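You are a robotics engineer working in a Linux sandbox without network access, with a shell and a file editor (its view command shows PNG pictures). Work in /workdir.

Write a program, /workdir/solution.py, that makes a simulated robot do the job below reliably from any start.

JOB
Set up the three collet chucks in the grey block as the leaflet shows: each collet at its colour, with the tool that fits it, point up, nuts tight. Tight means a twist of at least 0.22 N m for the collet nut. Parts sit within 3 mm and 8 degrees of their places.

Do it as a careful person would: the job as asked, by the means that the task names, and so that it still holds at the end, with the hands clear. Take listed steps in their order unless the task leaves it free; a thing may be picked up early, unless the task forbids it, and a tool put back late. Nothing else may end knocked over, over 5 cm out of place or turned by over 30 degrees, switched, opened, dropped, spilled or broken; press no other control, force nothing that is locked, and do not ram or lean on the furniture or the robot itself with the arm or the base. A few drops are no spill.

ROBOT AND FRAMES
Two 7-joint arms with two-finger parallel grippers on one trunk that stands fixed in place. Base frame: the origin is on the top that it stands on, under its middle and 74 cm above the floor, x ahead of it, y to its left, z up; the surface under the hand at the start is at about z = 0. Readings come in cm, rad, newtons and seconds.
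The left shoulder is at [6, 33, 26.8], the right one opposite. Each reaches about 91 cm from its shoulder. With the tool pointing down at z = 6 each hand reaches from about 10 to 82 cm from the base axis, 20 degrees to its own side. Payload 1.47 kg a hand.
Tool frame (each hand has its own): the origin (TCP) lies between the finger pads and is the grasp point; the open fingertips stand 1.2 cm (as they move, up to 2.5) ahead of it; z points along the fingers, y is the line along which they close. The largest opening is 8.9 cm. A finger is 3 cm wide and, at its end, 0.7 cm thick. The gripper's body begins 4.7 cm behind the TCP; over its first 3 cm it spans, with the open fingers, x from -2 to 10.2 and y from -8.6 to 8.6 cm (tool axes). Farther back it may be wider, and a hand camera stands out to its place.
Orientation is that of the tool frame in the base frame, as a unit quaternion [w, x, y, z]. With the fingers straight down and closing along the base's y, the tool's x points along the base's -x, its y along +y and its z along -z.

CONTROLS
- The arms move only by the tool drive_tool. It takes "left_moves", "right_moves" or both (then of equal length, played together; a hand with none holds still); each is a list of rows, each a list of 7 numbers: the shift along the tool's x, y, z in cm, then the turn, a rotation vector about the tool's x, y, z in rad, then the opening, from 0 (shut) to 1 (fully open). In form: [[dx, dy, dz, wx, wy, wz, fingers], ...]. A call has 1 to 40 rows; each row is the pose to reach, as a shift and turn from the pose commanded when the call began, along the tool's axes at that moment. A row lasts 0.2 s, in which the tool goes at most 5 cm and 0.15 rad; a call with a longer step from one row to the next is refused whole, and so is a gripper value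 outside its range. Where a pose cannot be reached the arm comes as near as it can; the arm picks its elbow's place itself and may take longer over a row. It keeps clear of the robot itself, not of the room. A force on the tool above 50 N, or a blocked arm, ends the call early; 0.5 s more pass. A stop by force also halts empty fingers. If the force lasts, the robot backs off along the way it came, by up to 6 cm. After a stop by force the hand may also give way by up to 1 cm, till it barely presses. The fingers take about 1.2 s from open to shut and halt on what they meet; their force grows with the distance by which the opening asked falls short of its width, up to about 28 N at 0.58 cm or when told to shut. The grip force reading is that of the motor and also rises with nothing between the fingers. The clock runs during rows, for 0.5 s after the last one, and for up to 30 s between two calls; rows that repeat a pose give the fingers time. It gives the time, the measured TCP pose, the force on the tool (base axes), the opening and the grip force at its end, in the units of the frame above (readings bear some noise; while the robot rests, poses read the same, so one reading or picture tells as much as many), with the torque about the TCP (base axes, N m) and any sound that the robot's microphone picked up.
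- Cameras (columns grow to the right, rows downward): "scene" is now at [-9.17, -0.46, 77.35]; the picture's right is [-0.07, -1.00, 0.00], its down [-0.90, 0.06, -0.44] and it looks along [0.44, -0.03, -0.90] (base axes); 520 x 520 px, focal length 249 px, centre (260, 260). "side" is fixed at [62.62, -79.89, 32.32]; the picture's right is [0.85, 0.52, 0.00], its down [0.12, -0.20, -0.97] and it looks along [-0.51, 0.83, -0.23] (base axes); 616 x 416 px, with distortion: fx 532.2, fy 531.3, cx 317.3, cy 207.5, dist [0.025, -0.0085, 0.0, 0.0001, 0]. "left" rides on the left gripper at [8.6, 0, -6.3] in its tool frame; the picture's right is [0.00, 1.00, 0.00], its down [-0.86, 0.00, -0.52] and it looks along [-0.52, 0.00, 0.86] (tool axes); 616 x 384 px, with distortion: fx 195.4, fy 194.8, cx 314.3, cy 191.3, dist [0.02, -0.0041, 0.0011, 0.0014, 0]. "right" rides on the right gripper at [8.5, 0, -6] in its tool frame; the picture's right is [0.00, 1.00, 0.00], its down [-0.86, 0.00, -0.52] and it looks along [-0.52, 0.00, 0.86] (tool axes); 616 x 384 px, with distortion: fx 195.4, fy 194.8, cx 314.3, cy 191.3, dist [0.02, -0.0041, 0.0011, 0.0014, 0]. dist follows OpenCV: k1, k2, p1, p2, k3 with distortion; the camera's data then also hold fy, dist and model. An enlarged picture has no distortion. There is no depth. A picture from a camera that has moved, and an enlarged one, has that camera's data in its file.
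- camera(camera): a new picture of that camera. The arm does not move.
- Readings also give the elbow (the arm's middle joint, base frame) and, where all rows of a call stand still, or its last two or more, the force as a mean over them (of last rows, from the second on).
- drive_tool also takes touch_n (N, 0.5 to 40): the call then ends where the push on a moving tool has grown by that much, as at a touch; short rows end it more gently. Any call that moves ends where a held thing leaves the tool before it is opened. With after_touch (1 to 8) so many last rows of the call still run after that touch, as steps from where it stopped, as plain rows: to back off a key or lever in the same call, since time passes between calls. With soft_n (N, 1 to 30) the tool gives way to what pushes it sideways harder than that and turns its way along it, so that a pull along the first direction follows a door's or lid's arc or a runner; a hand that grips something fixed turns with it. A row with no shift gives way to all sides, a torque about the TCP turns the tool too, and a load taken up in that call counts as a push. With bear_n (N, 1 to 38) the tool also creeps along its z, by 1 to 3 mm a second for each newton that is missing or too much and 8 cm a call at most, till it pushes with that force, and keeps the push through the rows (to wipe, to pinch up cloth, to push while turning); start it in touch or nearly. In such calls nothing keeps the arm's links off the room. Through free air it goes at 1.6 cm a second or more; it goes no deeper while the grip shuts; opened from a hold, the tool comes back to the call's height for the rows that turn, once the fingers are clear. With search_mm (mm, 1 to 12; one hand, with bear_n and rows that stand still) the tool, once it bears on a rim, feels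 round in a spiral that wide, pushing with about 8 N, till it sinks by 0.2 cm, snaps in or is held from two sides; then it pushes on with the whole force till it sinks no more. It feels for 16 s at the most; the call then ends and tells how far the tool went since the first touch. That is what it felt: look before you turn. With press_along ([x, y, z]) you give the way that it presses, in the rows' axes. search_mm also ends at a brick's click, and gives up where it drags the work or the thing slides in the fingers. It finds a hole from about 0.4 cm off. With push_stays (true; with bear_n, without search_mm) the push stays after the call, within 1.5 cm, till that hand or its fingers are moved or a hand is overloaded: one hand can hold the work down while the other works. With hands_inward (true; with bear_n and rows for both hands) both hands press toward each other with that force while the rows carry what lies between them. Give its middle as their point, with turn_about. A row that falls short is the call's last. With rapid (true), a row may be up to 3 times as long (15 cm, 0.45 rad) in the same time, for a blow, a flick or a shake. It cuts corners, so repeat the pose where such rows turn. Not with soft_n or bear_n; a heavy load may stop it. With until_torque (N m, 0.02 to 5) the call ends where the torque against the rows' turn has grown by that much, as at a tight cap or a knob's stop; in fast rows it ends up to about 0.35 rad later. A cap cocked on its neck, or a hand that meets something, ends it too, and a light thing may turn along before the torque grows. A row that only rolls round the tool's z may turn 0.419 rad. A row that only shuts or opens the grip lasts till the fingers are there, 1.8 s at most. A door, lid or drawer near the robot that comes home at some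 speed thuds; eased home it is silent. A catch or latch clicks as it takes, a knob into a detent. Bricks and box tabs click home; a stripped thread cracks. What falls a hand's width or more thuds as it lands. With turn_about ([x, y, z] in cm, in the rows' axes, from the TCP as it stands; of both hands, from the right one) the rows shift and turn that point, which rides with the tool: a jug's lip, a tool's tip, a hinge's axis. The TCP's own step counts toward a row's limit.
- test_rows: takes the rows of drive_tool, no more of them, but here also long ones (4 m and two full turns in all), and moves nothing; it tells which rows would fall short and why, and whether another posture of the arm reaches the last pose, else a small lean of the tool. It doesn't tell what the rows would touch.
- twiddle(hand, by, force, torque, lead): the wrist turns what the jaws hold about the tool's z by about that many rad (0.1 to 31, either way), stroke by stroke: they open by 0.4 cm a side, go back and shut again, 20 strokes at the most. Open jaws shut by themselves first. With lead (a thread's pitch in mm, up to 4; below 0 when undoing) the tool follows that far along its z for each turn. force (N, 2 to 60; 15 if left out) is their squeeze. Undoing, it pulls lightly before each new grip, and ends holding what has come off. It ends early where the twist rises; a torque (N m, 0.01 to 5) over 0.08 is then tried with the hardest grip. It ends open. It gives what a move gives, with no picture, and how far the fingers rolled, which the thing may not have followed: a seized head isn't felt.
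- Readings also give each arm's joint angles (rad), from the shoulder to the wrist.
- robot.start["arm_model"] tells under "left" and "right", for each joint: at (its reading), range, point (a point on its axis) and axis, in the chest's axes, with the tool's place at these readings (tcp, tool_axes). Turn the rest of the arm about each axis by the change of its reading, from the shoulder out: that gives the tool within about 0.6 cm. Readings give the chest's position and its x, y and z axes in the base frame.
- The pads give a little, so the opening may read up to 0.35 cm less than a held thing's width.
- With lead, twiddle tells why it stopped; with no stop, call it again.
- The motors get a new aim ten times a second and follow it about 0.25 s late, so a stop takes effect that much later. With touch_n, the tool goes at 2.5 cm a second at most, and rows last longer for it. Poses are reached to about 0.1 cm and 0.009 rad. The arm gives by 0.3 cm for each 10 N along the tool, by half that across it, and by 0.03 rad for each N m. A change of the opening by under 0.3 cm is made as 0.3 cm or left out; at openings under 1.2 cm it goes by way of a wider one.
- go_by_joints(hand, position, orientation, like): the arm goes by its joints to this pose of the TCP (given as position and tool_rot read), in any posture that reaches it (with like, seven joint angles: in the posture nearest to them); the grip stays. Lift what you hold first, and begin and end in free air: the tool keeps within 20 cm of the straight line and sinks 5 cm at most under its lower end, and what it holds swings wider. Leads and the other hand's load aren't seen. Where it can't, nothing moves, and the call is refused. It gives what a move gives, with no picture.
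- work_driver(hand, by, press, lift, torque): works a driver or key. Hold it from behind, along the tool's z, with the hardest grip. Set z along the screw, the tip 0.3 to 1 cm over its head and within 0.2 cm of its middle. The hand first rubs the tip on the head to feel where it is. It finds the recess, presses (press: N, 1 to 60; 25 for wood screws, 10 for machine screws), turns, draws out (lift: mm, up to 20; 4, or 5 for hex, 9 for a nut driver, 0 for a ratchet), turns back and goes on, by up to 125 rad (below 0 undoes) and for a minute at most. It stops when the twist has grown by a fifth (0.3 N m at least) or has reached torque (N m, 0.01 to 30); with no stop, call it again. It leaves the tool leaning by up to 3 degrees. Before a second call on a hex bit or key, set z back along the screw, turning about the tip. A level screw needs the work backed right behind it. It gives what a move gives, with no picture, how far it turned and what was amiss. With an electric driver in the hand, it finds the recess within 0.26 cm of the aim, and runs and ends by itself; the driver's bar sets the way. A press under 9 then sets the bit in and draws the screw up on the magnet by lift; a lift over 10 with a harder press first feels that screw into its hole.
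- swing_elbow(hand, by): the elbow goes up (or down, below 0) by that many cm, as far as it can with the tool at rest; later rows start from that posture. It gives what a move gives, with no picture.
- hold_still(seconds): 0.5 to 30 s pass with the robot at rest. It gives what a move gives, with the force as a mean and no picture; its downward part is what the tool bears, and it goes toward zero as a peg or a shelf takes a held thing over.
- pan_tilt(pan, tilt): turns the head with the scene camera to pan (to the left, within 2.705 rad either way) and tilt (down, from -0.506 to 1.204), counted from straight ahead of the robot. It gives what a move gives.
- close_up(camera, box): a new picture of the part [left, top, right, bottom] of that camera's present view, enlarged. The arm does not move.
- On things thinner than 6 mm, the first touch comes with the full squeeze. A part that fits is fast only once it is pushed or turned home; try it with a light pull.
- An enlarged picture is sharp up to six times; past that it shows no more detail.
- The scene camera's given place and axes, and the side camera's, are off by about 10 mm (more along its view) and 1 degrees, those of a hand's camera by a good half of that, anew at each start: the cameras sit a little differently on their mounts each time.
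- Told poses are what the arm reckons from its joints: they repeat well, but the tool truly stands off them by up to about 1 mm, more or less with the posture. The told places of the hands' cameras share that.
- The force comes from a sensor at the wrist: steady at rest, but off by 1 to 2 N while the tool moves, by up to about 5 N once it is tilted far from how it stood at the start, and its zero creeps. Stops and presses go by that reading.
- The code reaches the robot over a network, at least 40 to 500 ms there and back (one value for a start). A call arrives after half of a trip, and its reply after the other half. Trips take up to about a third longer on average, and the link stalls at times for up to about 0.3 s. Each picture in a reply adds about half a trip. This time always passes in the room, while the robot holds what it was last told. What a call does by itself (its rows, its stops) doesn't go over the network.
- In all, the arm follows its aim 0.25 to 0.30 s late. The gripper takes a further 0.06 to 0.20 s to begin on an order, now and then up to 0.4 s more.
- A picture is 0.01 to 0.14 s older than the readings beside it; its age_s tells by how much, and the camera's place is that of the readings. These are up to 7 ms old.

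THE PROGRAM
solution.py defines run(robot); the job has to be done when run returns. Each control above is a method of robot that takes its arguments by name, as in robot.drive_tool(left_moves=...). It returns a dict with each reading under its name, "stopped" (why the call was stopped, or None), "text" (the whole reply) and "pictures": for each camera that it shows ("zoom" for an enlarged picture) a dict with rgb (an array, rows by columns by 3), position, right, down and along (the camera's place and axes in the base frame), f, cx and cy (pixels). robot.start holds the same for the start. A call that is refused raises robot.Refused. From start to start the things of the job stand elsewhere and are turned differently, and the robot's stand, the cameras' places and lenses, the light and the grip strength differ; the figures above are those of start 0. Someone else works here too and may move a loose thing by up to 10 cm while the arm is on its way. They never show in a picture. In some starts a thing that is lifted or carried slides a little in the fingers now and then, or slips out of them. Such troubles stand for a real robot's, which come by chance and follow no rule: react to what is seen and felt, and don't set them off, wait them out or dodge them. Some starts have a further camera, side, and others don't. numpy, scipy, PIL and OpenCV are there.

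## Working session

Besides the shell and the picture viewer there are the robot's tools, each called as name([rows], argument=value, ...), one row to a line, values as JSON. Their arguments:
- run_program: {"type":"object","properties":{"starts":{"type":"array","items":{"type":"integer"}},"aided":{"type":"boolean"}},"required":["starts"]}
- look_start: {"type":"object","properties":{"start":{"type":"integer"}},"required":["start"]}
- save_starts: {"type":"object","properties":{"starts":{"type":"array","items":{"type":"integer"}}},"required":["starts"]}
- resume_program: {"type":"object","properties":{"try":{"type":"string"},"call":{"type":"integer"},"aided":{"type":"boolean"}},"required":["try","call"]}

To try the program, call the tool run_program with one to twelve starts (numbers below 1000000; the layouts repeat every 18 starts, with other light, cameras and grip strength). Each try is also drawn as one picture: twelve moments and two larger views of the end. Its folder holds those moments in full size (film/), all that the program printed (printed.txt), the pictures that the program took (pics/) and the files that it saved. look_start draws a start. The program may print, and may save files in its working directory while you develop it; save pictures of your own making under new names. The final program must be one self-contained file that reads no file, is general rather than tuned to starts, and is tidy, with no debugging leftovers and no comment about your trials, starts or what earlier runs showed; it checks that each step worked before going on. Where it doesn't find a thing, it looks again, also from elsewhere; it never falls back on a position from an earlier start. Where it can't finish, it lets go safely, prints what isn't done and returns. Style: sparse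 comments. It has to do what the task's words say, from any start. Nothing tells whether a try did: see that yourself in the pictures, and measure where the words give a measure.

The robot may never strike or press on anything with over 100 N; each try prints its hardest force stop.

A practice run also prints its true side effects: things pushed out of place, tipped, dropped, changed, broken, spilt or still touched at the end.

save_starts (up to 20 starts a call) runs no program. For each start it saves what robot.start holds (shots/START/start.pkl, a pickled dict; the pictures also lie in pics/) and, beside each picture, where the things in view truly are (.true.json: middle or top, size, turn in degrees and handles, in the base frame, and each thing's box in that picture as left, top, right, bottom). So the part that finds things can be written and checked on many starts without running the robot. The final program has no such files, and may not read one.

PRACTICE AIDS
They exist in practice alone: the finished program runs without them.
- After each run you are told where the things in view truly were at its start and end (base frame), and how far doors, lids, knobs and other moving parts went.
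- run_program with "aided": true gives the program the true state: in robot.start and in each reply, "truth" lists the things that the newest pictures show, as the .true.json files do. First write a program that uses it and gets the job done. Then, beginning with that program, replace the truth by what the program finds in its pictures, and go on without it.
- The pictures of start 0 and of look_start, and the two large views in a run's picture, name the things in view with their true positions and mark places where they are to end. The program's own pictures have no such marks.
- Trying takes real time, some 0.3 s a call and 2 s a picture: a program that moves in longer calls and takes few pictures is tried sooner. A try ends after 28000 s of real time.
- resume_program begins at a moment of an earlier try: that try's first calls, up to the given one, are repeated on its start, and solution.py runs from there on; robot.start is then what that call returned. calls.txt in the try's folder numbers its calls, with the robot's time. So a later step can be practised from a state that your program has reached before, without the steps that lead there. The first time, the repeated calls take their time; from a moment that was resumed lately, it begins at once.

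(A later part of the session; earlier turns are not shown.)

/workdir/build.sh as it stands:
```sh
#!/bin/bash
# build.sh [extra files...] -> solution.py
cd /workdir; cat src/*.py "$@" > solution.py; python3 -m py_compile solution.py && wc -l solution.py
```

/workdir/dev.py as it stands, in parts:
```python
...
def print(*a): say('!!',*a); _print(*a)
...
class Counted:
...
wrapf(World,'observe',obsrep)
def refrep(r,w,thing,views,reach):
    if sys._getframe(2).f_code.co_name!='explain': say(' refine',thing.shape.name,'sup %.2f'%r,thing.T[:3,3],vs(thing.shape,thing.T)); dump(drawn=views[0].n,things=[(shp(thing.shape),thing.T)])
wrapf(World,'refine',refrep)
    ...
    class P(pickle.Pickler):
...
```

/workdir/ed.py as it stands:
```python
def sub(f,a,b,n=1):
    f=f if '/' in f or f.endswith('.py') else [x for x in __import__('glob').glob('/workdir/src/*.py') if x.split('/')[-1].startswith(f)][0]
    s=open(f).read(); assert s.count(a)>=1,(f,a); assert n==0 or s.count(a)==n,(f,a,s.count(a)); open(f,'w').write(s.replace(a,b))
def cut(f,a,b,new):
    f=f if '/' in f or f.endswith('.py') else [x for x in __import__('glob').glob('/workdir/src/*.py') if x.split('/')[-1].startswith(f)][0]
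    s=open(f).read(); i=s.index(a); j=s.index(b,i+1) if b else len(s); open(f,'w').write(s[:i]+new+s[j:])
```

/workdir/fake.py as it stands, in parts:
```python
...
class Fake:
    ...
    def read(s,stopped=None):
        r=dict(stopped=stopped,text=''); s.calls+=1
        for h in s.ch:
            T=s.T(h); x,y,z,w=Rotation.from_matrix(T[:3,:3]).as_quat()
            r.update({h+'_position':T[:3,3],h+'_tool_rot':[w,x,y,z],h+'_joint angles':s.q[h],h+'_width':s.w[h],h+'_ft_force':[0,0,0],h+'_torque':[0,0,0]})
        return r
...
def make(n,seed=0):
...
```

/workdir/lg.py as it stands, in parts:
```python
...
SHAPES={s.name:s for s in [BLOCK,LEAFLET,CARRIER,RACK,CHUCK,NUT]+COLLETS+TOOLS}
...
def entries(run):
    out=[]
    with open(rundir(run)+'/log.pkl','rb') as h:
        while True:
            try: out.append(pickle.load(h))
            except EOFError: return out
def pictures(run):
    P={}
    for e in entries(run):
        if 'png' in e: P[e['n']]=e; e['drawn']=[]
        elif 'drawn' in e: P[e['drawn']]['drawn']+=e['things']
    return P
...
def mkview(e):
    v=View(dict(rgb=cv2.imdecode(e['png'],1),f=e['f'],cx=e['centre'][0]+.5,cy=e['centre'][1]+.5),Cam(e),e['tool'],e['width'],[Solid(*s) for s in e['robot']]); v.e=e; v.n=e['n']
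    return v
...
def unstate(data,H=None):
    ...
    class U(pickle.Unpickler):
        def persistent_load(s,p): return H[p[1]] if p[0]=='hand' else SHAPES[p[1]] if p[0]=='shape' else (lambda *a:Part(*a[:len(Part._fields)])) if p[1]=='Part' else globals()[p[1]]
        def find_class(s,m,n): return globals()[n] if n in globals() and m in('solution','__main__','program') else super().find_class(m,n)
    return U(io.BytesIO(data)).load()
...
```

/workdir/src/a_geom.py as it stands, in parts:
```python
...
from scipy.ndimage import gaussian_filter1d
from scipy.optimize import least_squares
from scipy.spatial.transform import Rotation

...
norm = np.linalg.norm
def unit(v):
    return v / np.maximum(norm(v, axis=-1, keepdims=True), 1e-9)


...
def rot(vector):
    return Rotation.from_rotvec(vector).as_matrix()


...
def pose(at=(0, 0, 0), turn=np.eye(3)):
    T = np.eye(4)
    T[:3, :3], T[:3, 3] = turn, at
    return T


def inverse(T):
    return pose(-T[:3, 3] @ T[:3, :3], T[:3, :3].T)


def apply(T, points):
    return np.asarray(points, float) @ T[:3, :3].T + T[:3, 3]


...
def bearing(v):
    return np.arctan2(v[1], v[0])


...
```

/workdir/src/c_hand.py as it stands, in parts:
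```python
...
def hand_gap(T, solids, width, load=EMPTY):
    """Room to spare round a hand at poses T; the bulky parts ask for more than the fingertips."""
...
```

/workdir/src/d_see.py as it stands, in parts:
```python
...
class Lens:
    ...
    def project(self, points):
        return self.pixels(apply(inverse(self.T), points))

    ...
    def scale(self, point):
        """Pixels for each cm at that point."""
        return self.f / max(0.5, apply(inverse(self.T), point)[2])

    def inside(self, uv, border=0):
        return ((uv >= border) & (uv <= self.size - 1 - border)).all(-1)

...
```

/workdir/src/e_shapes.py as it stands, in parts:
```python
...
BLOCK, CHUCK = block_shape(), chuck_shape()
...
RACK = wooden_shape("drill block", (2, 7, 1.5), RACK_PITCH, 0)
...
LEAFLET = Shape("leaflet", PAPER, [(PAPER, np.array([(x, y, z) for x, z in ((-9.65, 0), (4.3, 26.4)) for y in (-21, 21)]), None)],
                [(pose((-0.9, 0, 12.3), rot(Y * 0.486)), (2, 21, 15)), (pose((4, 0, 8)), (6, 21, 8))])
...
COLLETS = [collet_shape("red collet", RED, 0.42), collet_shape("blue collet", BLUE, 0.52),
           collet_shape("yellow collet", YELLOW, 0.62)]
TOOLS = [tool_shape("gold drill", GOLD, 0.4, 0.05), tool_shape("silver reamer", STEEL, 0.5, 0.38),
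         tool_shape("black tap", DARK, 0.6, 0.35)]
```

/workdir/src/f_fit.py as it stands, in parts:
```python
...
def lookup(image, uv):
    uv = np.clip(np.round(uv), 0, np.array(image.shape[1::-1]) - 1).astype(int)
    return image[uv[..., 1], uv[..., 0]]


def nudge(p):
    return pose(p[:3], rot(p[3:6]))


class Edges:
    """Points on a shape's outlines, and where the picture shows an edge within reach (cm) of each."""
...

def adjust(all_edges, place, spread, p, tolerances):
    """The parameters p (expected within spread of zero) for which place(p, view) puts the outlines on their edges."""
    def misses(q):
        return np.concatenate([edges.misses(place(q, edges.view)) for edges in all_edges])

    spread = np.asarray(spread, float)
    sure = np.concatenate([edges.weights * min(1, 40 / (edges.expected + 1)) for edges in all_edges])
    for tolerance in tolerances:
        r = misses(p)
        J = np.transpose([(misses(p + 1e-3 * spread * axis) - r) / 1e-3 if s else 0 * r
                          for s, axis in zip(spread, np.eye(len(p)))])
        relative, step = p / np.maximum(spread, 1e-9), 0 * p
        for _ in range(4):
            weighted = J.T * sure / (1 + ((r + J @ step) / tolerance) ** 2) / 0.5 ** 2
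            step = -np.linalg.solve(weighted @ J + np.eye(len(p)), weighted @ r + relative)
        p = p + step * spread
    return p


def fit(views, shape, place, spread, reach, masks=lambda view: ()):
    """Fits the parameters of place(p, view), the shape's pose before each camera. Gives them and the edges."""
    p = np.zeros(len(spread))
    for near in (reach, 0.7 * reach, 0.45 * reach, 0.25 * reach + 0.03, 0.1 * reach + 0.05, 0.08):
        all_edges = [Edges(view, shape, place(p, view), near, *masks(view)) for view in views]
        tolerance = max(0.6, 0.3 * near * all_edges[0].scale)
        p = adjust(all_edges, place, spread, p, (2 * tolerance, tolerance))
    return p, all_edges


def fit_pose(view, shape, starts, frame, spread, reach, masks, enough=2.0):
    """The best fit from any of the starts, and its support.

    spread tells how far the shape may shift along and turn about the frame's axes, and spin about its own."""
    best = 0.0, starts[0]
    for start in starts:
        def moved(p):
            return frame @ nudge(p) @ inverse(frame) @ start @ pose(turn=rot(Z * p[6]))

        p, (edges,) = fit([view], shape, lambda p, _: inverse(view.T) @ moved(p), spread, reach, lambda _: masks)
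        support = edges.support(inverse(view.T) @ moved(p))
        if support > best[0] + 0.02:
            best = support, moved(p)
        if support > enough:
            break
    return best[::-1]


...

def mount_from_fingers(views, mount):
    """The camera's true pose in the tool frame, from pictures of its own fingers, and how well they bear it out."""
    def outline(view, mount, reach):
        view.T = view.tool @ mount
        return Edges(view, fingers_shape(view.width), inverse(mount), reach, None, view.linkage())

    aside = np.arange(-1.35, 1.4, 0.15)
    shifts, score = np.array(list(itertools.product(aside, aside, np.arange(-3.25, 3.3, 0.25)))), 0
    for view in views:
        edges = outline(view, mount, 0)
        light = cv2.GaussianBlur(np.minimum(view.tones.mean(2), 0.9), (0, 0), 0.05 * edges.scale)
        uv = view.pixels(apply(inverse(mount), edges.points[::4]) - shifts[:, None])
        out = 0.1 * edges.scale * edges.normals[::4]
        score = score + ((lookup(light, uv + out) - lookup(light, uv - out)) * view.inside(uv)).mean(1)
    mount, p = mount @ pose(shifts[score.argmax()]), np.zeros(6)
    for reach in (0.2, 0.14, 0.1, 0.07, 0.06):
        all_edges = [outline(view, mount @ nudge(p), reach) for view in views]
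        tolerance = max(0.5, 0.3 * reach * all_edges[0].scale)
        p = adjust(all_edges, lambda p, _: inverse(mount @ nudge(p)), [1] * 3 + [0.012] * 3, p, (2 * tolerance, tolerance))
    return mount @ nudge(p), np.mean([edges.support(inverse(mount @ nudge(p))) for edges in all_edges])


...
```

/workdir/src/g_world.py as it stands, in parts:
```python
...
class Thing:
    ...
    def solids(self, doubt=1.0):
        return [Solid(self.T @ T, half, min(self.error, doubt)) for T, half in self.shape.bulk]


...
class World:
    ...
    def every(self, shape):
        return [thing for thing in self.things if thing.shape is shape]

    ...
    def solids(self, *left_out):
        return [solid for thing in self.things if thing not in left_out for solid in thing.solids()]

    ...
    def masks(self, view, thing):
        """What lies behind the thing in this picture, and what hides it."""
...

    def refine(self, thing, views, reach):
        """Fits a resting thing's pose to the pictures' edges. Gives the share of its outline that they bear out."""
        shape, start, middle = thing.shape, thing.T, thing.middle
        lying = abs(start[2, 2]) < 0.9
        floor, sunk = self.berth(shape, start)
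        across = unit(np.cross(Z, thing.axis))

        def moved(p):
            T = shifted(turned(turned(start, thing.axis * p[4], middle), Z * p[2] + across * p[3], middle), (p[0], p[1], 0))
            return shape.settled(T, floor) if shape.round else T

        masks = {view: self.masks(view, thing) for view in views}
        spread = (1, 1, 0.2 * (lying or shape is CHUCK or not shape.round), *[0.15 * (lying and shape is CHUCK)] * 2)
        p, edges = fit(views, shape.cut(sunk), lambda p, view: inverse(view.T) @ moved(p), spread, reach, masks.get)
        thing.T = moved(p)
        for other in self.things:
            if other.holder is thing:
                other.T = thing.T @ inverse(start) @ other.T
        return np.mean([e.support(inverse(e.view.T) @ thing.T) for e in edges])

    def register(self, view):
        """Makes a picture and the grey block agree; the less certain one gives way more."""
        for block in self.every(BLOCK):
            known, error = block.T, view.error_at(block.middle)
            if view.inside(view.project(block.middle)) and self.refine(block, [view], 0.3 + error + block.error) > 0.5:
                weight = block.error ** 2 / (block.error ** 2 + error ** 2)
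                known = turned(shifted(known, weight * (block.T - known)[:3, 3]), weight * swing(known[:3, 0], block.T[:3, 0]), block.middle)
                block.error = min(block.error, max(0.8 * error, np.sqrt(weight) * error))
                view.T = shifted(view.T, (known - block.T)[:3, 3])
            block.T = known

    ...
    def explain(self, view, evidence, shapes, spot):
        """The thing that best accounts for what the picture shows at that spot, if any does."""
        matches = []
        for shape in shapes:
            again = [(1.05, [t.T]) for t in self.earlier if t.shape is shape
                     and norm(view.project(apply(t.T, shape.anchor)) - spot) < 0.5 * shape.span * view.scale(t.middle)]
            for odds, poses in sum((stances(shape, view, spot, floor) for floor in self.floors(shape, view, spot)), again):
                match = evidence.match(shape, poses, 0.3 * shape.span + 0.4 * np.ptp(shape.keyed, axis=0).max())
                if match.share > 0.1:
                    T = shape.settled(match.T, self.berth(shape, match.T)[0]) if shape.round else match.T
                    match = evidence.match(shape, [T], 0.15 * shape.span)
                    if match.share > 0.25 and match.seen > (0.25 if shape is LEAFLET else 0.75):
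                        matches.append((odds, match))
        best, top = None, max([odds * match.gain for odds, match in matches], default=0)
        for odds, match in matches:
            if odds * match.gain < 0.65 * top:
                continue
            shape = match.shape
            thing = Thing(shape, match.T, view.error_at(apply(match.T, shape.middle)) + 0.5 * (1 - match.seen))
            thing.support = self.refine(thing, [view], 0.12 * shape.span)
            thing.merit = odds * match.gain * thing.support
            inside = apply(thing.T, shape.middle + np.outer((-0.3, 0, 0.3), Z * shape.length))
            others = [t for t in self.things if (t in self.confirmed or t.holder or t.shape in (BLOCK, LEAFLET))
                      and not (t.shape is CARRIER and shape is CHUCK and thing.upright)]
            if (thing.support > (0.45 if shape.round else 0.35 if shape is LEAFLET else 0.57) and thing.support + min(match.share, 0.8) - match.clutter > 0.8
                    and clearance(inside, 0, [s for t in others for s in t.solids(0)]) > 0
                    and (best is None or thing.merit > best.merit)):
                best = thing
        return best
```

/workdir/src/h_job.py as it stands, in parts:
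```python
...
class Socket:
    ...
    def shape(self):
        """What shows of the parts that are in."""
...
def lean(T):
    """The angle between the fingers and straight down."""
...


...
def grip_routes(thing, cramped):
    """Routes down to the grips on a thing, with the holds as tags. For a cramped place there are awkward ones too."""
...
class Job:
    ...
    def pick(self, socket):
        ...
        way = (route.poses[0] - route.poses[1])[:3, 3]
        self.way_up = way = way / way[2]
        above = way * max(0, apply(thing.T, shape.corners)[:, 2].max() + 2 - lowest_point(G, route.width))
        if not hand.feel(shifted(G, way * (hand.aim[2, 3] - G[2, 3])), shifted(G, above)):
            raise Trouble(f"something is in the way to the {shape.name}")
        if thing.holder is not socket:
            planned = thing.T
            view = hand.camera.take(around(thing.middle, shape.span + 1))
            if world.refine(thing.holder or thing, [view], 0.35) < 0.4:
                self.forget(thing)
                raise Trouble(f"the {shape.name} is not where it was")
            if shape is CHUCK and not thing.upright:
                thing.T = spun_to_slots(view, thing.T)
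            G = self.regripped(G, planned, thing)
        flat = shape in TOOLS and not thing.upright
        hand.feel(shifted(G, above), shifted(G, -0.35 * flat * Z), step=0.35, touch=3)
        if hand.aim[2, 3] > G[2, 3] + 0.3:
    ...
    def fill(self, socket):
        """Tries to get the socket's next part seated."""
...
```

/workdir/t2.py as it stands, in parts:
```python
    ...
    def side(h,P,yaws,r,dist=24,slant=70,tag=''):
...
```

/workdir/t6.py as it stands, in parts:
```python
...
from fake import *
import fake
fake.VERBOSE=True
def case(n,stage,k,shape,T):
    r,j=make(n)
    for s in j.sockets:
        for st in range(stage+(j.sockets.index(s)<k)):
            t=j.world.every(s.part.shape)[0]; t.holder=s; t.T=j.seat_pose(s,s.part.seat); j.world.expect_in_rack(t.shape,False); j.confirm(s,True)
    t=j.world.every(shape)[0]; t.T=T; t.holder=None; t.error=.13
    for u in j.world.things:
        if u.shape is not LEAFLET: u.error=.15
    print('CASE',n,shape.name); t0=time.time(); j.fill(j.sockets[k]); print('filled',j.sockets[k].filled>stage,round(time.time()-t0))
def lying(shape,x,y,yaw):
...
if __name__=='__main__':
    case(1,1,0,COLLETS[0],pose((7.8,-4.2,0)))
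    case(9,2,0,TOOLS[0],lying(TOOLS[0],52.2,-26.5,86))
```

run_program(starts=[0,3,8,14], aided=true)

```text
start 0: the program ran to its end; ended at 516 s after 196 calls; force stops 0; side effects: none; picture: runs/030_start0/film.png
truly, at the start (base frame, cm): collet chuck middle [14.3, 20.5, 4.8], turned -136.0 degrees; red collet middle [25.8, -27.0, 1.7], turned 135.0 degrees; gold drill middle [45.8, -33.1, 4.9], turned -95.0 degrees; collet chuck middle [22.0, 19.7, 4.8], turned 158.0 degrees; blue collet middle [19.3, -36.3, 1.7], turned 56.0 degrees; silver reamer middle [45.4, -37.9, 4.9], turned -95.0 degrees; collet chuck middle [20.7, 10.9, 2.2], turned 33.0 degrees; yellow collet middle [7.5, -14.3, 1.7], turned 96.0 degrees; black tap middle [46.2, -28.4, 4.9], turned -95.0 degrees; collet nut middle [17.9, -19.4, 1.0], turned 176.0 degrees; collet nut middle [37.6, -26.4, 1.0], turned 49.0 degrees; collet nut middle [28.3, -34.3, 1.0], turned -47.0 degrees; collet chuck leaflet middle [53.6, 1.2, 13.3], turned -106.0 degrees; chuck carrier block middle [30.5, 24.0, 2.7], turned -90.0 degrees; drill block middle [45.8, -33.1, 1.5], turned -95.0 degrees
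truly, at the end (base frame, cm): collet chuck middle [14.3, 20.5, 4.8], turned -136.0 degrees; red collet middle [25.8, -27.0, 1.7], turned 135.0 degrees; gold drill middle [26.8, -52.2, 0.4], turned 0.0 degrees; collet chuck middle [22.0, 19.7, 4.8], turned 158.0 degrees; blue collet middle [19.3, -36.3, 1.7], turned 56.0 degrees; silver reamer middle [16.0, -63.9, 0.5], turned -45.0 degrees; collet chuck middle [20.7, 10.9, 2.2], turned 33.0 degrees; yellow collet middle [7.5, -14.3, 1.7], turned 96.0 degrees; black tap middle [32.0, -68.0, 0.6], turned 135.0 degrees; collet nut middle [17.9, -19.4, 1.0], turned 176.0 degrees; collet nut middle [37.6, -26.4, 1.0], turned 49.0 degrees; collet nut middle [28.3, -34.3, 1.0], turned -47.0 degrees
Not done: chuck at red, red collet at red, gold drill at red, nut at red, chuck at blue, blue collet at blue, silver reamer at blue, nut at blue, chuck at yellow, yellow collet at yellow, black tap at yellow, nut at yellow, tightening at red, tightening at blue, tightening at yellow.

start 3: the program ran to its end; ended at 621 s after 221 calls; force stops 0; side effects: none; picture: runs/030_start3/film.png
truly, at the start (base frame, cm): collet chuck middle [13.0, -1.0, 4.8], turned -78.0 degrees; red collet middle [10.4, -43.0, 1.7], turned -157.0 degrees; gold drill middle [41.1, -53.5, 4.9], turned -84.0 degrees; collet chuck middle [43.3, -5.3, 4.8], turned 174.0 degrees; blue collet middle [2.4, -60.3, 1.7], turned 170.0 degrees; silver reamer middle [41.6, -58.3, 4.9], turned -84.0 degrees; collet chuck middle [39.1, -22.6, 4.8], turned 92.0 degrees; yellow collet middle [17.1, -41.1, 1.7], turned -111.0 degrees; black tap middle [40.6, -48.7, 4.9], turned -84.0 degrees; collet nut middle [29.7, -37.3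, 1.0], turned -92.0 degrees; collet nut middle [33.3, -57.9, 1.0], turned 2.0 degrees; collet nut middle [38.7, -66.2, 1.0], turned -124.0 degrees; chuck carrier block middle [25.5, -1.0, 2.7], turned -90.0 degrees; collet chuck leaflet middle [57.4, -37.8, 13.3], turned -86.0 degrees
truly, at the end (base frame, cm): collet chuck middle [13.0, -1.0, 4.8], turned -78.0 degrees; red collet middle [10.4, -43.0, 1.7], turned -157.0 degrees; gold drill middle [15.9, -59.9, 0.4], turned 0.0 degrees; collet chuck middle [43.3, -5.3, 4.8], turned 174.0 degrees; blue collet middle [2.4, -60.3, 1.7], turned 170.0 degrees; silver reamer middle [12.1, 16.0, 0.5], turned 90.0 degrees; collet chuck middle [39.1, -22.6, 4.8], turned 92.0 degrees; yellow collet middle [17.1, -41.1, 1.7], turned -111.0 degrees; black tap middle [28.0, -68.0, 0.6], turned 45.0 degrees; collet nut middle [29.7, -37.3, 1.0], turned -92.0 degrees; collet nut middle [33.3, -57.9, 1.0], turned 2.0 degrees; collet nut middle [38.7, -66.2, 1.0], turned -124.0 degrees
Not done: chuck at red, red collet at red, gold drill at red, nut at red, chuck at blue, blue collet at blue, silver reamer at blue, nut at blue, chuck at yellow, yellow collet at yellow, black tap at yellow, nut at yellow, tightening at red, tightening at blue, tightening at yellow.

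start 8: the program ran to its end; ended at 527 s after 220 calls; force stops 0; side effects: none; picture: runs/030_start8/film.png
truly, at the start (base frame, cm): collet chuck middle [37.3, 25.8, 4.8], turned 168.0 degrees; red collet middle [35.2, -32.2, 1.7], turned -137.0 degrees; gold drill middle [44.5, -28.1, 4.9], turned -102.0 degrees; collet chuck middle [35.4, 17.1, 4.8], turned -130.0 degrees; blue collet middle [18.1, -45.6, 1.7], turned -76.0 degrees; silver reamer middle [43.5, -32.8, 4.9], turned -102.0 degrees; collet chuck middle [24.9, 5.1, 5.4], turned -95.0 degrees; yellow collet middle [17.4, -28.6, 1.7], turned 61.0 degrees; black tap middle [45.5, -23.4, 4.9], turned -102.0 degrees; collet nut middle [34.5, -21.3, 1.0], turned 95.0 degrees; collet nut middle [28.5, -39.0, 1.0], turned 122.0 degrees; collet nut middle [37.5, -53.5, 1.0], turned -64.0 degrees; collet chuck leaflet middle [60.2, -19.0, 13.3], turned -91.0 degrees; drill block middle [44.5, -28.1, 1.5], turned -102.0 degrees; chuck carrier block middle [25.5, 11.9, 2.7], turned -95.0 degrees
truly, at the end (base frame, cm): collet chuck middle [37.3, 25.8, 4.8], turned 168.0 degrees; red collet middle [35.2, -32.2, 1.7], turned -137.0 degrees; gold drill middle [52.0, 16.0, 0.4], turned -45.0 degrees; collet chuck middle [35.4, 17.1, 4.8], turned -130.0 degrees; blue collet middle [18.1, -45.6, 1.7], turned -76.0 degrees; silver reamer middle [52.1, -52.0, 0.5], turned -135.0 degrees; collet chuck middle [24.9, 5.1, 5.4], turned -95.0 degrees; yellow collet middle [17.4, -28.6, 1.7], turned 61.0 degrees; black tap middle [24.0, -60.1, 0.6], turned -90.0 degrees; collet nut middle [34.5, -21.3, 1.0], turned 95.0 degrees; collet nut middle [28.5, -39.0, 1.0], turned 122.0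 degrees; collet nut middle [37.5, -53.5, 1.0], turned -64.0 degrees
Not done: chuck at red, red collet at red, gold drill at red, nut at red, chuck at blue, blue collet at blue, silver reamer at blue, nut at blue, chuck at yellow, yellow collet at yellow, black tap at yellow, nut at yellow, tightening at red, tightening at blue, tightening at yellow.

start 14: the program ran to its end; ended at 552 s after 214 calls; force stops 0; side effects: none; picture: runs/030_start14/film.png
truly, at the start (base frame, cm): collet chuck middle [29.6, 32.9, 4.8], turned -85.0 degrees; red collet middle [8.2, -18.8, 1.7], turned -177.0 degrees; gold drill middle [39.1, -29.7, 4.9], turned -74.0 degrees; collet chuck middle [25.2, 23.4, 4.8], turned 27.0 degrees; blue collet middle [21.7, -36.0, 1.7], turned 90.0 degrees; silver reamer middle [40.4, -34.4, 4.9], turned -74.0 degrees; collet chuck middle [49.7, 5.5, 2.3], turned -59.0 degrees; yellow collet middle [18.9, -23.1, 1.7], turned -117.0 degrees; black tap middle [37.7, -25.1, 4.9], turned -74.0 degrees; collet nut middle [29.0, -29.0, 1.0], turned -134.0 degrees; collet nut middle [28.5, -41.3, 1.0], turned 25.0 degrees; collet nut middle [19.9, -45.2, 1.0], turned 112.0 degrees; chuck carrier block middle [42.0, 8.1, 2.7], turned -88.0 degrees; drill block middle [39.1, -29.7, 1.5], turned -74.0 degrees; collet chuck leaflet middle [65.6, -12.7, 13.3], turned -90.0 degrees
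truly, at the end (base frame, cm): collet chuck middle [29.6, 32.9, 4.8], turned -85.0 degrees; red collet middle [8.2, -18.8, 1.7], turned -177.0 degrees; gold drill middle [44.4, 32.3, 0.4], turned -1.0 degrees; collet chuck middle [25.2, 23.4, 4.8], turned 27.0 degrees; blue collet middle [21.7, -36.0, 1.7], turned 90.0 degrees; silver reamer middle [36.0, 44.1, 0.5], turned 180.0 degrees; collet chuck middle [49.7, 5.5, 2.3], turned -59.0 degrees; yellow collet middle [18.9, -23.1, 1.7], turned -117.0 degrees; black tap middle [36.6, -7.1, 0.6], turned 147.0 degrees; collet nut middle [29.0, -29.0, 1.0], turned -134.0 degrees; collet nut middle [28.5, -41.3, 1.0], turned 25.0 degrees; collet nut middle [19.9, -45.2, 1.0], turned 112.0 degrees
the black tap is not where it was
Not done: chuck at red, red collet at red, gold drill at red, nut at red, chuck at blue, blue collet at blue, silver reamer at blue, nut at blue, chuck at yellow, yellow collet at yellow, black tap at yellow, nut at yellow, tightening at red, tightening at blue, tightening at yellow.
```

```bash
cd /workdir; for s in 0 3 8 14; do echo == $s; grep "LAID\|FLIP\|!!\|=====\|refine gold\|refine silver\|refine black\|STOPP" runs/030_start$s/say.txt | grep -v "Not done" | cut -c1-150; done
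```

```text
== 0
[22 p6 46s] ===== gold drill 0
[39 p9 130s] LAID gold drill [ 28.   -52.03   2.55] [-0.61 -0.61  0.5 ]
[51 p12 143s] ===== gold drill 1
[57 p14 155s]  refine gold drill sup 0.88 [ 30.52 -49.02   0.4 ] true-est [ 0.11  0.21 -0.  ] tilt 90/90.0
[66 p15 177s] LAID gold drill [ 27.98 -52.02   2.56] [ 0.   -0.86  0.5 ]
[73 p17 187s] ===== silver reamer 0
[90 p20 274s] LAID silver reamer [ 16.07 -64.02   2.64] [-0.87 -0.    0.5 ]
[102 p23 294s] ===== silver reamer 1
[109 p25 310s]  refine silver reamer sup 0.89 [ 20.34 -63.97   0.5 ] true-est [ 0.06  0.06 -0.  ] tilt 90/90.0
[118 p26 334s] LAID silver reamer [ 16.02 -63.94   0.5 ] [-0.71 -0.71 -0.  ]
[125 p28 343s] ===== black tap 0
[162 p36 438s] LAID black tap [ 31.93 -68.     2.72] [0.61 0.61 0.5 ]
[172 p39 453s] ===== black tap 1
[178 p41 465s]  refine black tap sup 0.89 [ 28.49 -70.79   0.6 ] true-est [-0.   -0.02 -0.  ] tilt 90/90.0
[187 p42 485s] LAID black tap [ 32.07 -68.03   0.62] [ 0.71  0.71 -0.  ]
== 3
[57 p15 123s] ===== gold drill 0
[72 p18 191s] LAID gold drill [ 20.01 -59.99   2.56] [-0.61 -0.61  0.5 ]
[84 p21 208s] ===== gold drill 1
[90 p23 220s]  refine gold drill sup 0.87 [ 23.8  -57.78   0.4 ] true-est [ 0.07  0.12 -0.  ] tilt 90/90.0
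[99 p24 244s] LAID gold drill [ 15.99 -59.97   0.41] [-0. -1. -0.]
[106 p26 255s] ===== silver reamer 0
[124 p29 347s] LAID silver reamer [12.11 16.04  2.62] [0.87 0.01 0.5 ]
[143 p32 379s] ===== silver reamer 1
[155 p34 405s]  refine silver reamer sup 0.52 [ 7.71 15.66  0.5 ] true-est [ 0.19  0.15 -0.  ] tilt 90/90.0
[164 p35 427s] LAID silver reamer [11.99 16.03  0.52] [1. 0. 0.]
[172 p37 440s] ===== black tap 0
[187 p40 514s] LAID black tap [ 23.93 -68.03   2.72] [0.61 0.61 0.5 ]
[197 p43 527s] ===== black tap 1
[203 p45 539s]  refine black tap sup 0.85 [ 21.05 -71.05   0.6 ] true-est [-0.09 -0.02 -0.  ] tilt 90/90.0
[212 p46 559s] LAID black tap [ 28.02 -68.     0.62] [-0.71  0.71 -0.01]
== 8
[31 p9 65s] ===== gold drill 0
[71 p17 169s] LAID gold drill [40.05  4.02  2.54] [-0.   -0.87  0.5 ]
[84 p20 182s] ===== gold drill 1
[93 p22 200s]  refine gold drill sup 0.93 [41.35  8.31  0.4 ] true-est [ 0.04 -0.02 -0.  ] tilt 90/90.0
[102 p23 222s] LAID gold drill [52.03 15.99  0.41] [-0.71 -0.71  0.  ]
[109 p25 232s] ===== silver reamer 0
[131 p28 329s] LAID silver reamer [ 24.04 -59.92   2.62] [ 0.   -0.87  0.5 ]
[141 p31 343s] ===== silver reamer 1
[147 p33 353s]  refine silver reamer sup 0.57 [ 24.67 -64.53   0.5 ] true-est [-0.26  0.04 -0.  ] tilt 90/90.0
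[150 p33 359s] FLIPPED
[156 p34 372s] LAID silver reamer [ 52.03 -52.09   0.5 ] [ 0.7  -0.71  0.  ]
[163 p36 381s] ===== black tap 0
[185 p39 453s] LAID black tap [ 19.96 -59.96   2.71] [0.87 0.   0.5 ]
[196 p42 464s] ===== black tap 1
[202 p44 472s]  refine black tap sup 0.80 [ 15.68 -60.01   0.6 ] true-est [ 0.02  0.02 -0.  ] tilt 90/90.0
[211 p45 492s] LAID black tap [ 23.98 -60.04   0.61] [ 1.  0. -0.]
== 14
[31 p8 64s] ===== gold drill 0
[67 p16 174s] LAID gold drill [12.01 11.95  2.53] [0.87 0.   0.5 ]
[77 p19 186s] ===== gold drill 1
[86 p21 204s]  refine gold drill sup 0.86 [ 7.89 12.04  0.4 ] true-est [-0.19  0.06 -0.  ] tilt 90/90.0
[95 p22 229s] LAID gold drill [43.96 31.98  2.54] [0.02 0.87 0.5 ]
[103 p24 241s] ===== silver reamer 0
[126 p27 353s] LAID silver reamer [12.02 11.99  2.64] [0.87 0.   0.5 ]
[139 p30 369s] ===== silver reamer 1
[148 p32 387s]  refine silver reamer sup 0.54 [ 7.84 11.69  0.5 ] true-est [ 0.06  0.17 -0.  ] tilt 90/90.0
[157 p33 409s] LAID silver reamer [35.99 44.04  0.5 ] [ 0.  1. -0.]
[164 p35 421s] ===== black tap 0
[188 p38 493s] LAID black tap [ 44.   -11.96   2.72] [ 0.   -0.87  0.5 ]
[200 p41 507s] ===== black tap 1
[211 p43 524s]  refine black tap sup 0.01 [43.53 -8.02  0.6 ] true-est [-7.59  5.27 -0.  ] tilt 90/90.0
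[211 p43 524s] !! the black tap is not where it was
```

```bash
cd /workdir; cat > d1.py <<'E'
from lg import *
def samples():
    out=[]
    for s in (0,3,8,14):
        run=f'030_{s}'; E=entries(run); P=pictures(run)
        laid=[e for e in E if 'laid' in e]
        for n,e in P.items():
            known={l['laid']:l['T'] for l in laid if l['n']<=n}
            v=None; done=set()
            for name,T in e['drawn'][::-1]:
                if isinstance(name,str) and name in known and name not in done and abs(T[2,2])<.2:
                    done.add(name); v=v or mkview(e); sh=SHAPES[name]
                    tr=[t for t in e['truth'] or [] if t['name']==name]
                    m=apply(T,sh.middle)
                    if not v.inside(v.project(m),10) or not tr or norm(tr[0]['centre']-m)>1 or tr[0]['tilt']<80: continue
                    right=T[:3,2]@known[name][:3,2]>0
                    if not right: T=T@pose(Z*sh.length,rot(X*np.pi))
                    out.append((f'{run}:{n} {e["tag"][:5]} {name[:6]} {"ok" if right else "WR"}',v,sh,T))
    return out
def strip(v,sh,T):
    middle,axis=apply(T,sh.middle),T[:3,2]; eye=v.T[:3,3]
    across=unit(np.cross(axis,eye-middle)); towards=np.cross(across,axis)
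    a=np.linspace(-1.2,1.2,25)[:,None]; ring=sh.radius*(np.cos(a)*towards+np.sin(a)*across)
    lv=np.arange(-4.6,4.61,.04)
    uv=v.project(middle+lv[:,None,None]*axis+ring).astype('f4')
    return cv2.remap(v.rgb,uv[...,0],uv[...,1],cv2.INTER_LINEAR),lookup(v.blocked,uv)|~v.inside(uv)
if __name__=='__main__':
    S=samples(); print(len(S)); S.sort(key=lambda s:(s[2].name,-s[1].scale(s[3][:3,3])))
    rows=[]
    for tag,v,sh,T in S:
        im,b=strip(v,sh,T); im=(255*(im/255)**.6).astype('u1').transpose(1,0,2).copy(); 
        r=np.zeros((27,400,3),'u1'); r[:25,:im.shape[1]]=im; r[25:,:im.shape[1]][:,b.any(1)]=(255,0,0)
        cv2.putText(r,tag[4:]+f' {v.scale(apply(T,sh.middle)):.0f}',(233,17),0,.33,(255,255,0)); rows.append(r)
    n=-(-len(rows)//3); rows+=[rows[0]*0]*(3*n-len(rows))
    cv2.imwrite('v/a.png',np.hstack([np.vstack(rows[k*n:k*n+n]) for k in range(3)])[...,::-1])
E
python3 d1.py
```

```text
109
```

View /workdir/v/a.png

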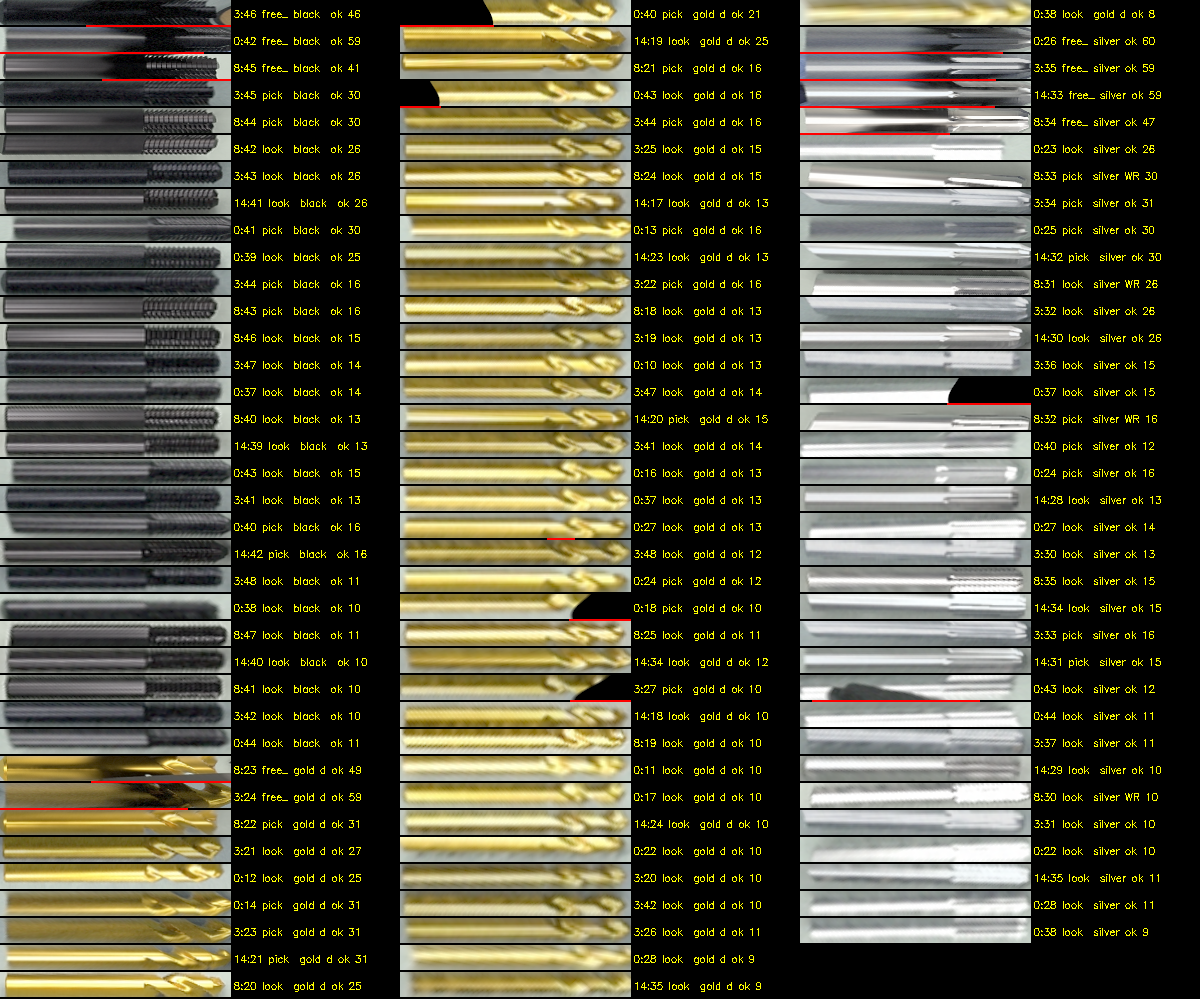

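```bash
cd /workdir; python3 - <<'E'
from ed import *
sub('f_','''def mount_from_fingers(''','''def point_forward(view, shape, T):
    """A lying tool's pose T, turned end for end if the picture shows its flutes beginning on the foot's side."""
    middle, axis = apply(T, shape.middle), T[:3, 2]
    across, angles = unit(np.cross(axis, view.T[:3, 3] - middle)), np.linspace(-1, 1, 21)[:, None]
    ring = shape.radius * (np.cos(angles) * np.cross(across, axis) + np.sin(angles) * across)
    uv = view.project(middle + np.linspace(-2.6, 2.6, 131)[:, None, None] * axis + ring).astype(np.float32)
    seen = view.inside(uv) & ~lookup(view.blocked, uv)
    light = np.log(cv2.remap(view.tones.mean(2), uv, None, cv2.INTER_LINEAR) + 0.1)
    change = np.abs(gaussian_filter1d(light, 3, axis=0, order=1) - gaussian_filter1d(light, 12, axis=0, order=1)).mean(1)
    if seen.mean() > 0.95 and change[15:50].max() > 1.3 * change[-50:-15].max():
        return T @ pose(Z * shape.length, rot(X * np.pi))
    return T


def mount_from_fingers(''')
E
cat > d2.py <<'E'
from d1 import *
S=samples(); R={}
for tag,v,shape,T in S:
    if 'free' in tag: continue
    middle, axis = apply(T, shape.middle), T[:3, 2]
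    across, angles = unit(np.cross(axis, v.T[:3, 3] - middle)), np.linspace(-1, 1, 21)[:, None]
    ring = shape.radius * (np.cos(angles) * np.cross(across, axis) + np.sin(angles) * across)
    uv = v.project(middle + np.linspace(-2.6, 2.6, 131)[:, None, None] * axis + ring).astype(np.float32)
    seen = v.inside(uv) & ~lookup(v.blocked, uv)
    if seen.mean()<.95: continue
    light = np.log(cv2.remap(v.tones.mean(2), uv, None, cv2.INTER_LINEAR) + 0.1)
    change = np.abs(gaussian_filter1d(light, 3, axis=0, order=1) - gaussian_filter1d(light, 12, axis=0, order=1)).mean(1)
    F=T@pose(Z*shape.length,rot(X*np.pi))
    R.setdefault(shape.name,[]).append((round(change[-50:-15].max()/change[15:50].max(),1),round(v.scale(middle)),int(point_forward(v,shape,F)[:3,2]@axis>0),int(point_forward(v,shape,T)[:3,2]@axis>0)))
for k,r in R.items(): print(k,[tuple(map(float,x)) for x in sorted(r)[:8]],len(r))
E
python3 d2.py
```

```text
gold drill [(1.7000000476837158, 10.0, 1.0, 1.0), (2.4000000953674316, 10.0, 1.0, 1.0), (2.5999999046325684, 9.0, 1.0, 1.0), (3.0, 12.0, 1.0, 1.0), (3.200000047683716, 9.0, 1.0, 1.0), (3.5, 13.0, 1.0, 1.0), (4.5, 11.0, 1.0, 1.0), (5.0, 12.0, 1.0, 1.0)] 44
silver reamer [(1.2999999523162842, 10.0, 1.0, 1.0), (2.5, 11.0, 1.0, 1.0), (2.700000047683716, 11.0, 1.0, 1.0), (3.5, 11.0, 1.0, 1.0), (3.5999999046325684, 10.0, 1.0, 1.0), (3.5999999046325684, 14.0, 1.0, 1.0), (3.700000047683716, 11.0, 1.0, 1.0), (3.799999952316284, 9.0, 1.0, 1.0)] 28
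black tap [(1.600000023841858, 10.0, 1.0, 1.0), (1.899999976158142, 16.0, 1.0, 1.0), (2.299999952316284, 30.0, 1.0, 1.0), (4.300000190734863, 14.0, 1.0, 1.0), (4.900000095367432, 10.0, 1.0, 1.0), (4.900000095367432, 11.0, 1.0, 1.0), (5.099999904632568, 26.0, 1.0, 1.0), (5.5, 30.0, 1.0, 1.0)] 25
```

```bash
cd /workdir; python3 - <<'E'
from ed import *
sub('g_','''    def refine(self, thing, views, reach):
        """Fits a resting thing's pose to the pictures' edges. Gives the share of its outline that they bear out."""''','''    def refine(self, thing, view, reach):
        """Fits a resting thing's pose to the picture's edges. Gives the share of its outline that they bear out."""''') if False else None
import glob
f=[x for x in glob.glob('src/*.py') if 'def refine' in open(x).read()]; print(f)
g=f[0]
sub(g,'''    def refine(self, thing, views, reach):
        """Fits a resting thing's pose to the pictures' edges. Gives the share of its outline that they bear out."""''','''    def refine(self, thing, view, reach):
        """Fits a resting thing's pose to the picture's edges. Gives the share of its outline that they bear out."""''')
cut(g,'''        masks = {view: self.masks(view, thing) for view in views}''','''    def register''','''        spread = (1, 1, 0.2 * (lying or shape is CHUCK or not shape.round), *[0.15 * (lying and shape is CHUCK)] * 2)
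        p, support = fit(view, shape.cut(sunk), moved, spread, reach, self.masks(view, thing))
        thing.T = point_forward(view, shape, moved(p)) if lying and shape in TOOLS else moved(p)
        for other in self.things:
            if other.holder is thing:
                other.T = thing.T @ inverse(start) @ other.T
        return support

''')
sub(g,'self.refine(block, [view], ','self.refine(block, view, ')
sub(g,'self.refine(thing, [view], ','self.refine(thing, view, ')
sub('h_','thing.holder or thing, [view], ','thing.holder or thing, view, ')
cut('f_','def fit(views,','def fit_pose','''def fit(view, shape, place, spread, reach, masks):
    """Fits the parameters of the shape's pose place(p) to the picture. Gives them and their support."""
    p, back = np.zeros(len(spread)), inverse(view.T)
    for near in (reach, 0.7 * reach, 0.45 * reach, 0.25 * reach + 0.03, 0.1 * reach + 0.05, 0.08):
        edges = Edges(view, shape, back @ place(p), near, *masks)
        p = adjust([edges], lambda q: back @ place(q), spread, p, max(0.6, 0.3 * near * edges.scale))
    return p, edges.support(back @ place(p))


''')
sub('f_','''        p, (edges,) = fit([view], shape, lambda p, _: inverse(view.T) @ moved(p), spread, reach, lambda _: masks)
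        support = edges.support(inverse(view.T) @ moved(p))
''','''        p, support = fit(view, shape, moved, spread, reach, masks)
''')
sub('f_','''def adjust(all_edges, place, spread, p, tolerances):
    """The parameters p (expected within spread of zero) for which place(p, view) puts the outlines on their edges."""
    def misses(q):
        return np.concatenate([edges.misses(place(q, edges.view)) for edges in all_edges])
''','''def adjust(all_edges, place, spread, p, tolerance):
    """The parameters p (expected within spread of zero) for which the pose place(p) puts the outlines on their edges."""
    def misses(q):
        return np.concatenate([edges.misses(place(q)) for edges in all_edges])
''')
sub('f_','''    for tolerance in tolerances:
''','''    for leeway in (2 * tolerance, tolerance):
''')
sub('f_','((r + J @ step) / tolerance)','((r + J @ step) / leeway)')
sub('f_','''        p = adjust(all_edges, lambda p, _: inverse(mount @ nudge(p)), [1] * 3 + [0.012] * 3, p, (2 * tolerance, tolerance))''','''        p = adjust(all_edges, lambda q: inverse(mount @ nudge(q)), [1] * 3 + [0.012] * 3, p, tolerance)''')
sub('a_','from scipy.optimize import least_squares\n','')
sub('dev.py','def refrep(r,w,thing,views,reach):','def refrep(r,w,thing,view,reach):')
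sub('dev.py','views[0].n','view.n')
s=open('t6.py').read()
s=s.replace("j.fill(j.sockets[k]); print","[j.fill(x) for x in j.sockets*2 if x.filled==stage]; print").replace("    case(1,1,0,COLLETS[0],pose((7.8,-4.2,0)))\n","")
open('t6.py','w').write(s)
E
grep -n least_squares src/*.py; python3 t6.py 2>&1 | cut -c1-150 | uniq -c | tail -30
```

```text
['src/g_world.py']
      1 !! red: the gold drill was not found
      1 == pick red gold drill
      1 !! red: the gold drill was not found
      1 == pick red gold drill
      1 !! red: the gold drill was not found
      1 == pick red gold drill
      1 !! red: the gold drill was not found
      1 == pick red gold drill
      1 !! red: the gold drill was not found
      1 == pick blue silver reamer
      1 go approach right [ 48.1 -36.2   8.5] yaw -135 pitch 0 cost 0.0 J6 1.0 0.7s
      1 go insert right [ 27.  -15.   17.6] yaw -40 pitch -0 cost 0.0 J6 1.3 0.3s
      1 == pick yellow black tap
      1 go approach right [ 48.9 -26.7   8.5] yaw 75 pitch 0 cost 0.0 J6 1.0 1.4s
      1 go insert right [ 27.  -22.5  17.6] yaw 170 pitch 0 cost 0.0 J6 1.3 0.3s
      1 == pick red gold drill
      1 !! red: the gold drill was not found
      1 == pick red gold drill
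      1 !! red: the gold drill was not found
      1 == pick red gold drill
      1 !! red: the gold drill was not found
      1 == pick red gold drill
      1 !! red: the gold drill was not found
      1 == pick red gold drill
      1 !! red: the gold drill was not found
      1 == pick red gold drill
      1 !! red: the gold drill was not found
      1 == pick red gold drill
      1 !! red: the gold drill was not found
      1 filled False 4
```

```bash
cd /workdir; sed -i 's/^fake.VERBOSE=True/fake.VERBOSE=True; Job.forget=lambda j,t:None/' t6.py; python3 t6.py 2>&1 | cut -c1-150 | uniq -c | tail -8; cat > t7.py <<'E'
from t6 import *
r,j=make(9); sh=TOOLS[0]
t=j.world.every(sh)[0]; t.T=lying(sh,52.2,-26.5,86); t.holder=None
j.world.things=[u for u in j.world.things if u is t or u.shape in (RACK,LEAFLET,BLOCK)]
for u in j.world.things: u.error=.15; print(u.shape.name,u.T[:3,3],np.degrees(bearing(u.T[:3,0])))
R=grip_routes(t,True); print(len(R))
out=[]
for r_ in R: out.append([hand_gap(r_.poses[1],u.solids(),r_.width) for u in j.world.things if u is not t]+[r_.tag.low,np.degrees(lean(r_.poses[1])),r_.width,r_.cost])
out=np.array(out); print([u.shape.name for u in j.world.things if u is not t]); print(out[np.argsort(-out[:,:3].min(1))[:8]])
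E
python3 t7.py
```

```text
      1 !! red: the gold drill is out of reach
      1 == pick red gold drill
      1 !! red: the gold drill is out of reach
      1 == pick red gold drill
      1 !! red: the gold drill is out of reach
      1 == pick red gold drill
      1 !! red: the gold drill is out of reach
      1 filled False 7
gold drill [ 51.89 -30.89   0.4 ] 86.0
drill block [ 48.5 -31.4  -0. ] -5.0
leaflet [ 64.6 -10.1   0. ] -1.0
grey block [ 27. -15.   0.] 0.0
200
['drill block', 'leaflet', 'grey block']
[[-0.68  0.28  0.28  5.4  45.    1.5   5.97]
 [-0.68  0.28  0.28  5.4  45.    1.5   6.67]
 [-0.69 -0.42  0.13  7.    0.    1.5   6.02]
 [-0.69 -0.42  0.13  7.    0.    1.5   6.02]
 [-0.7   0.26  0.26  5.4  30.    1.5   6.48]
 [-0.7   0.26  0.26  5.4  30.    1.5   5.78]
 [-0.7   0.26  0.26  5.4  30.    1.5   6.48]
 [-0.7   0.26  0.26  5.4  30.    1.5   5.78]]
```

```bash
cd /workdir
./build.sh dev.py; rm -rf old/src_ctx7a; cp -r src old/src_ctx7a
```

```text
2109 solution.py
```

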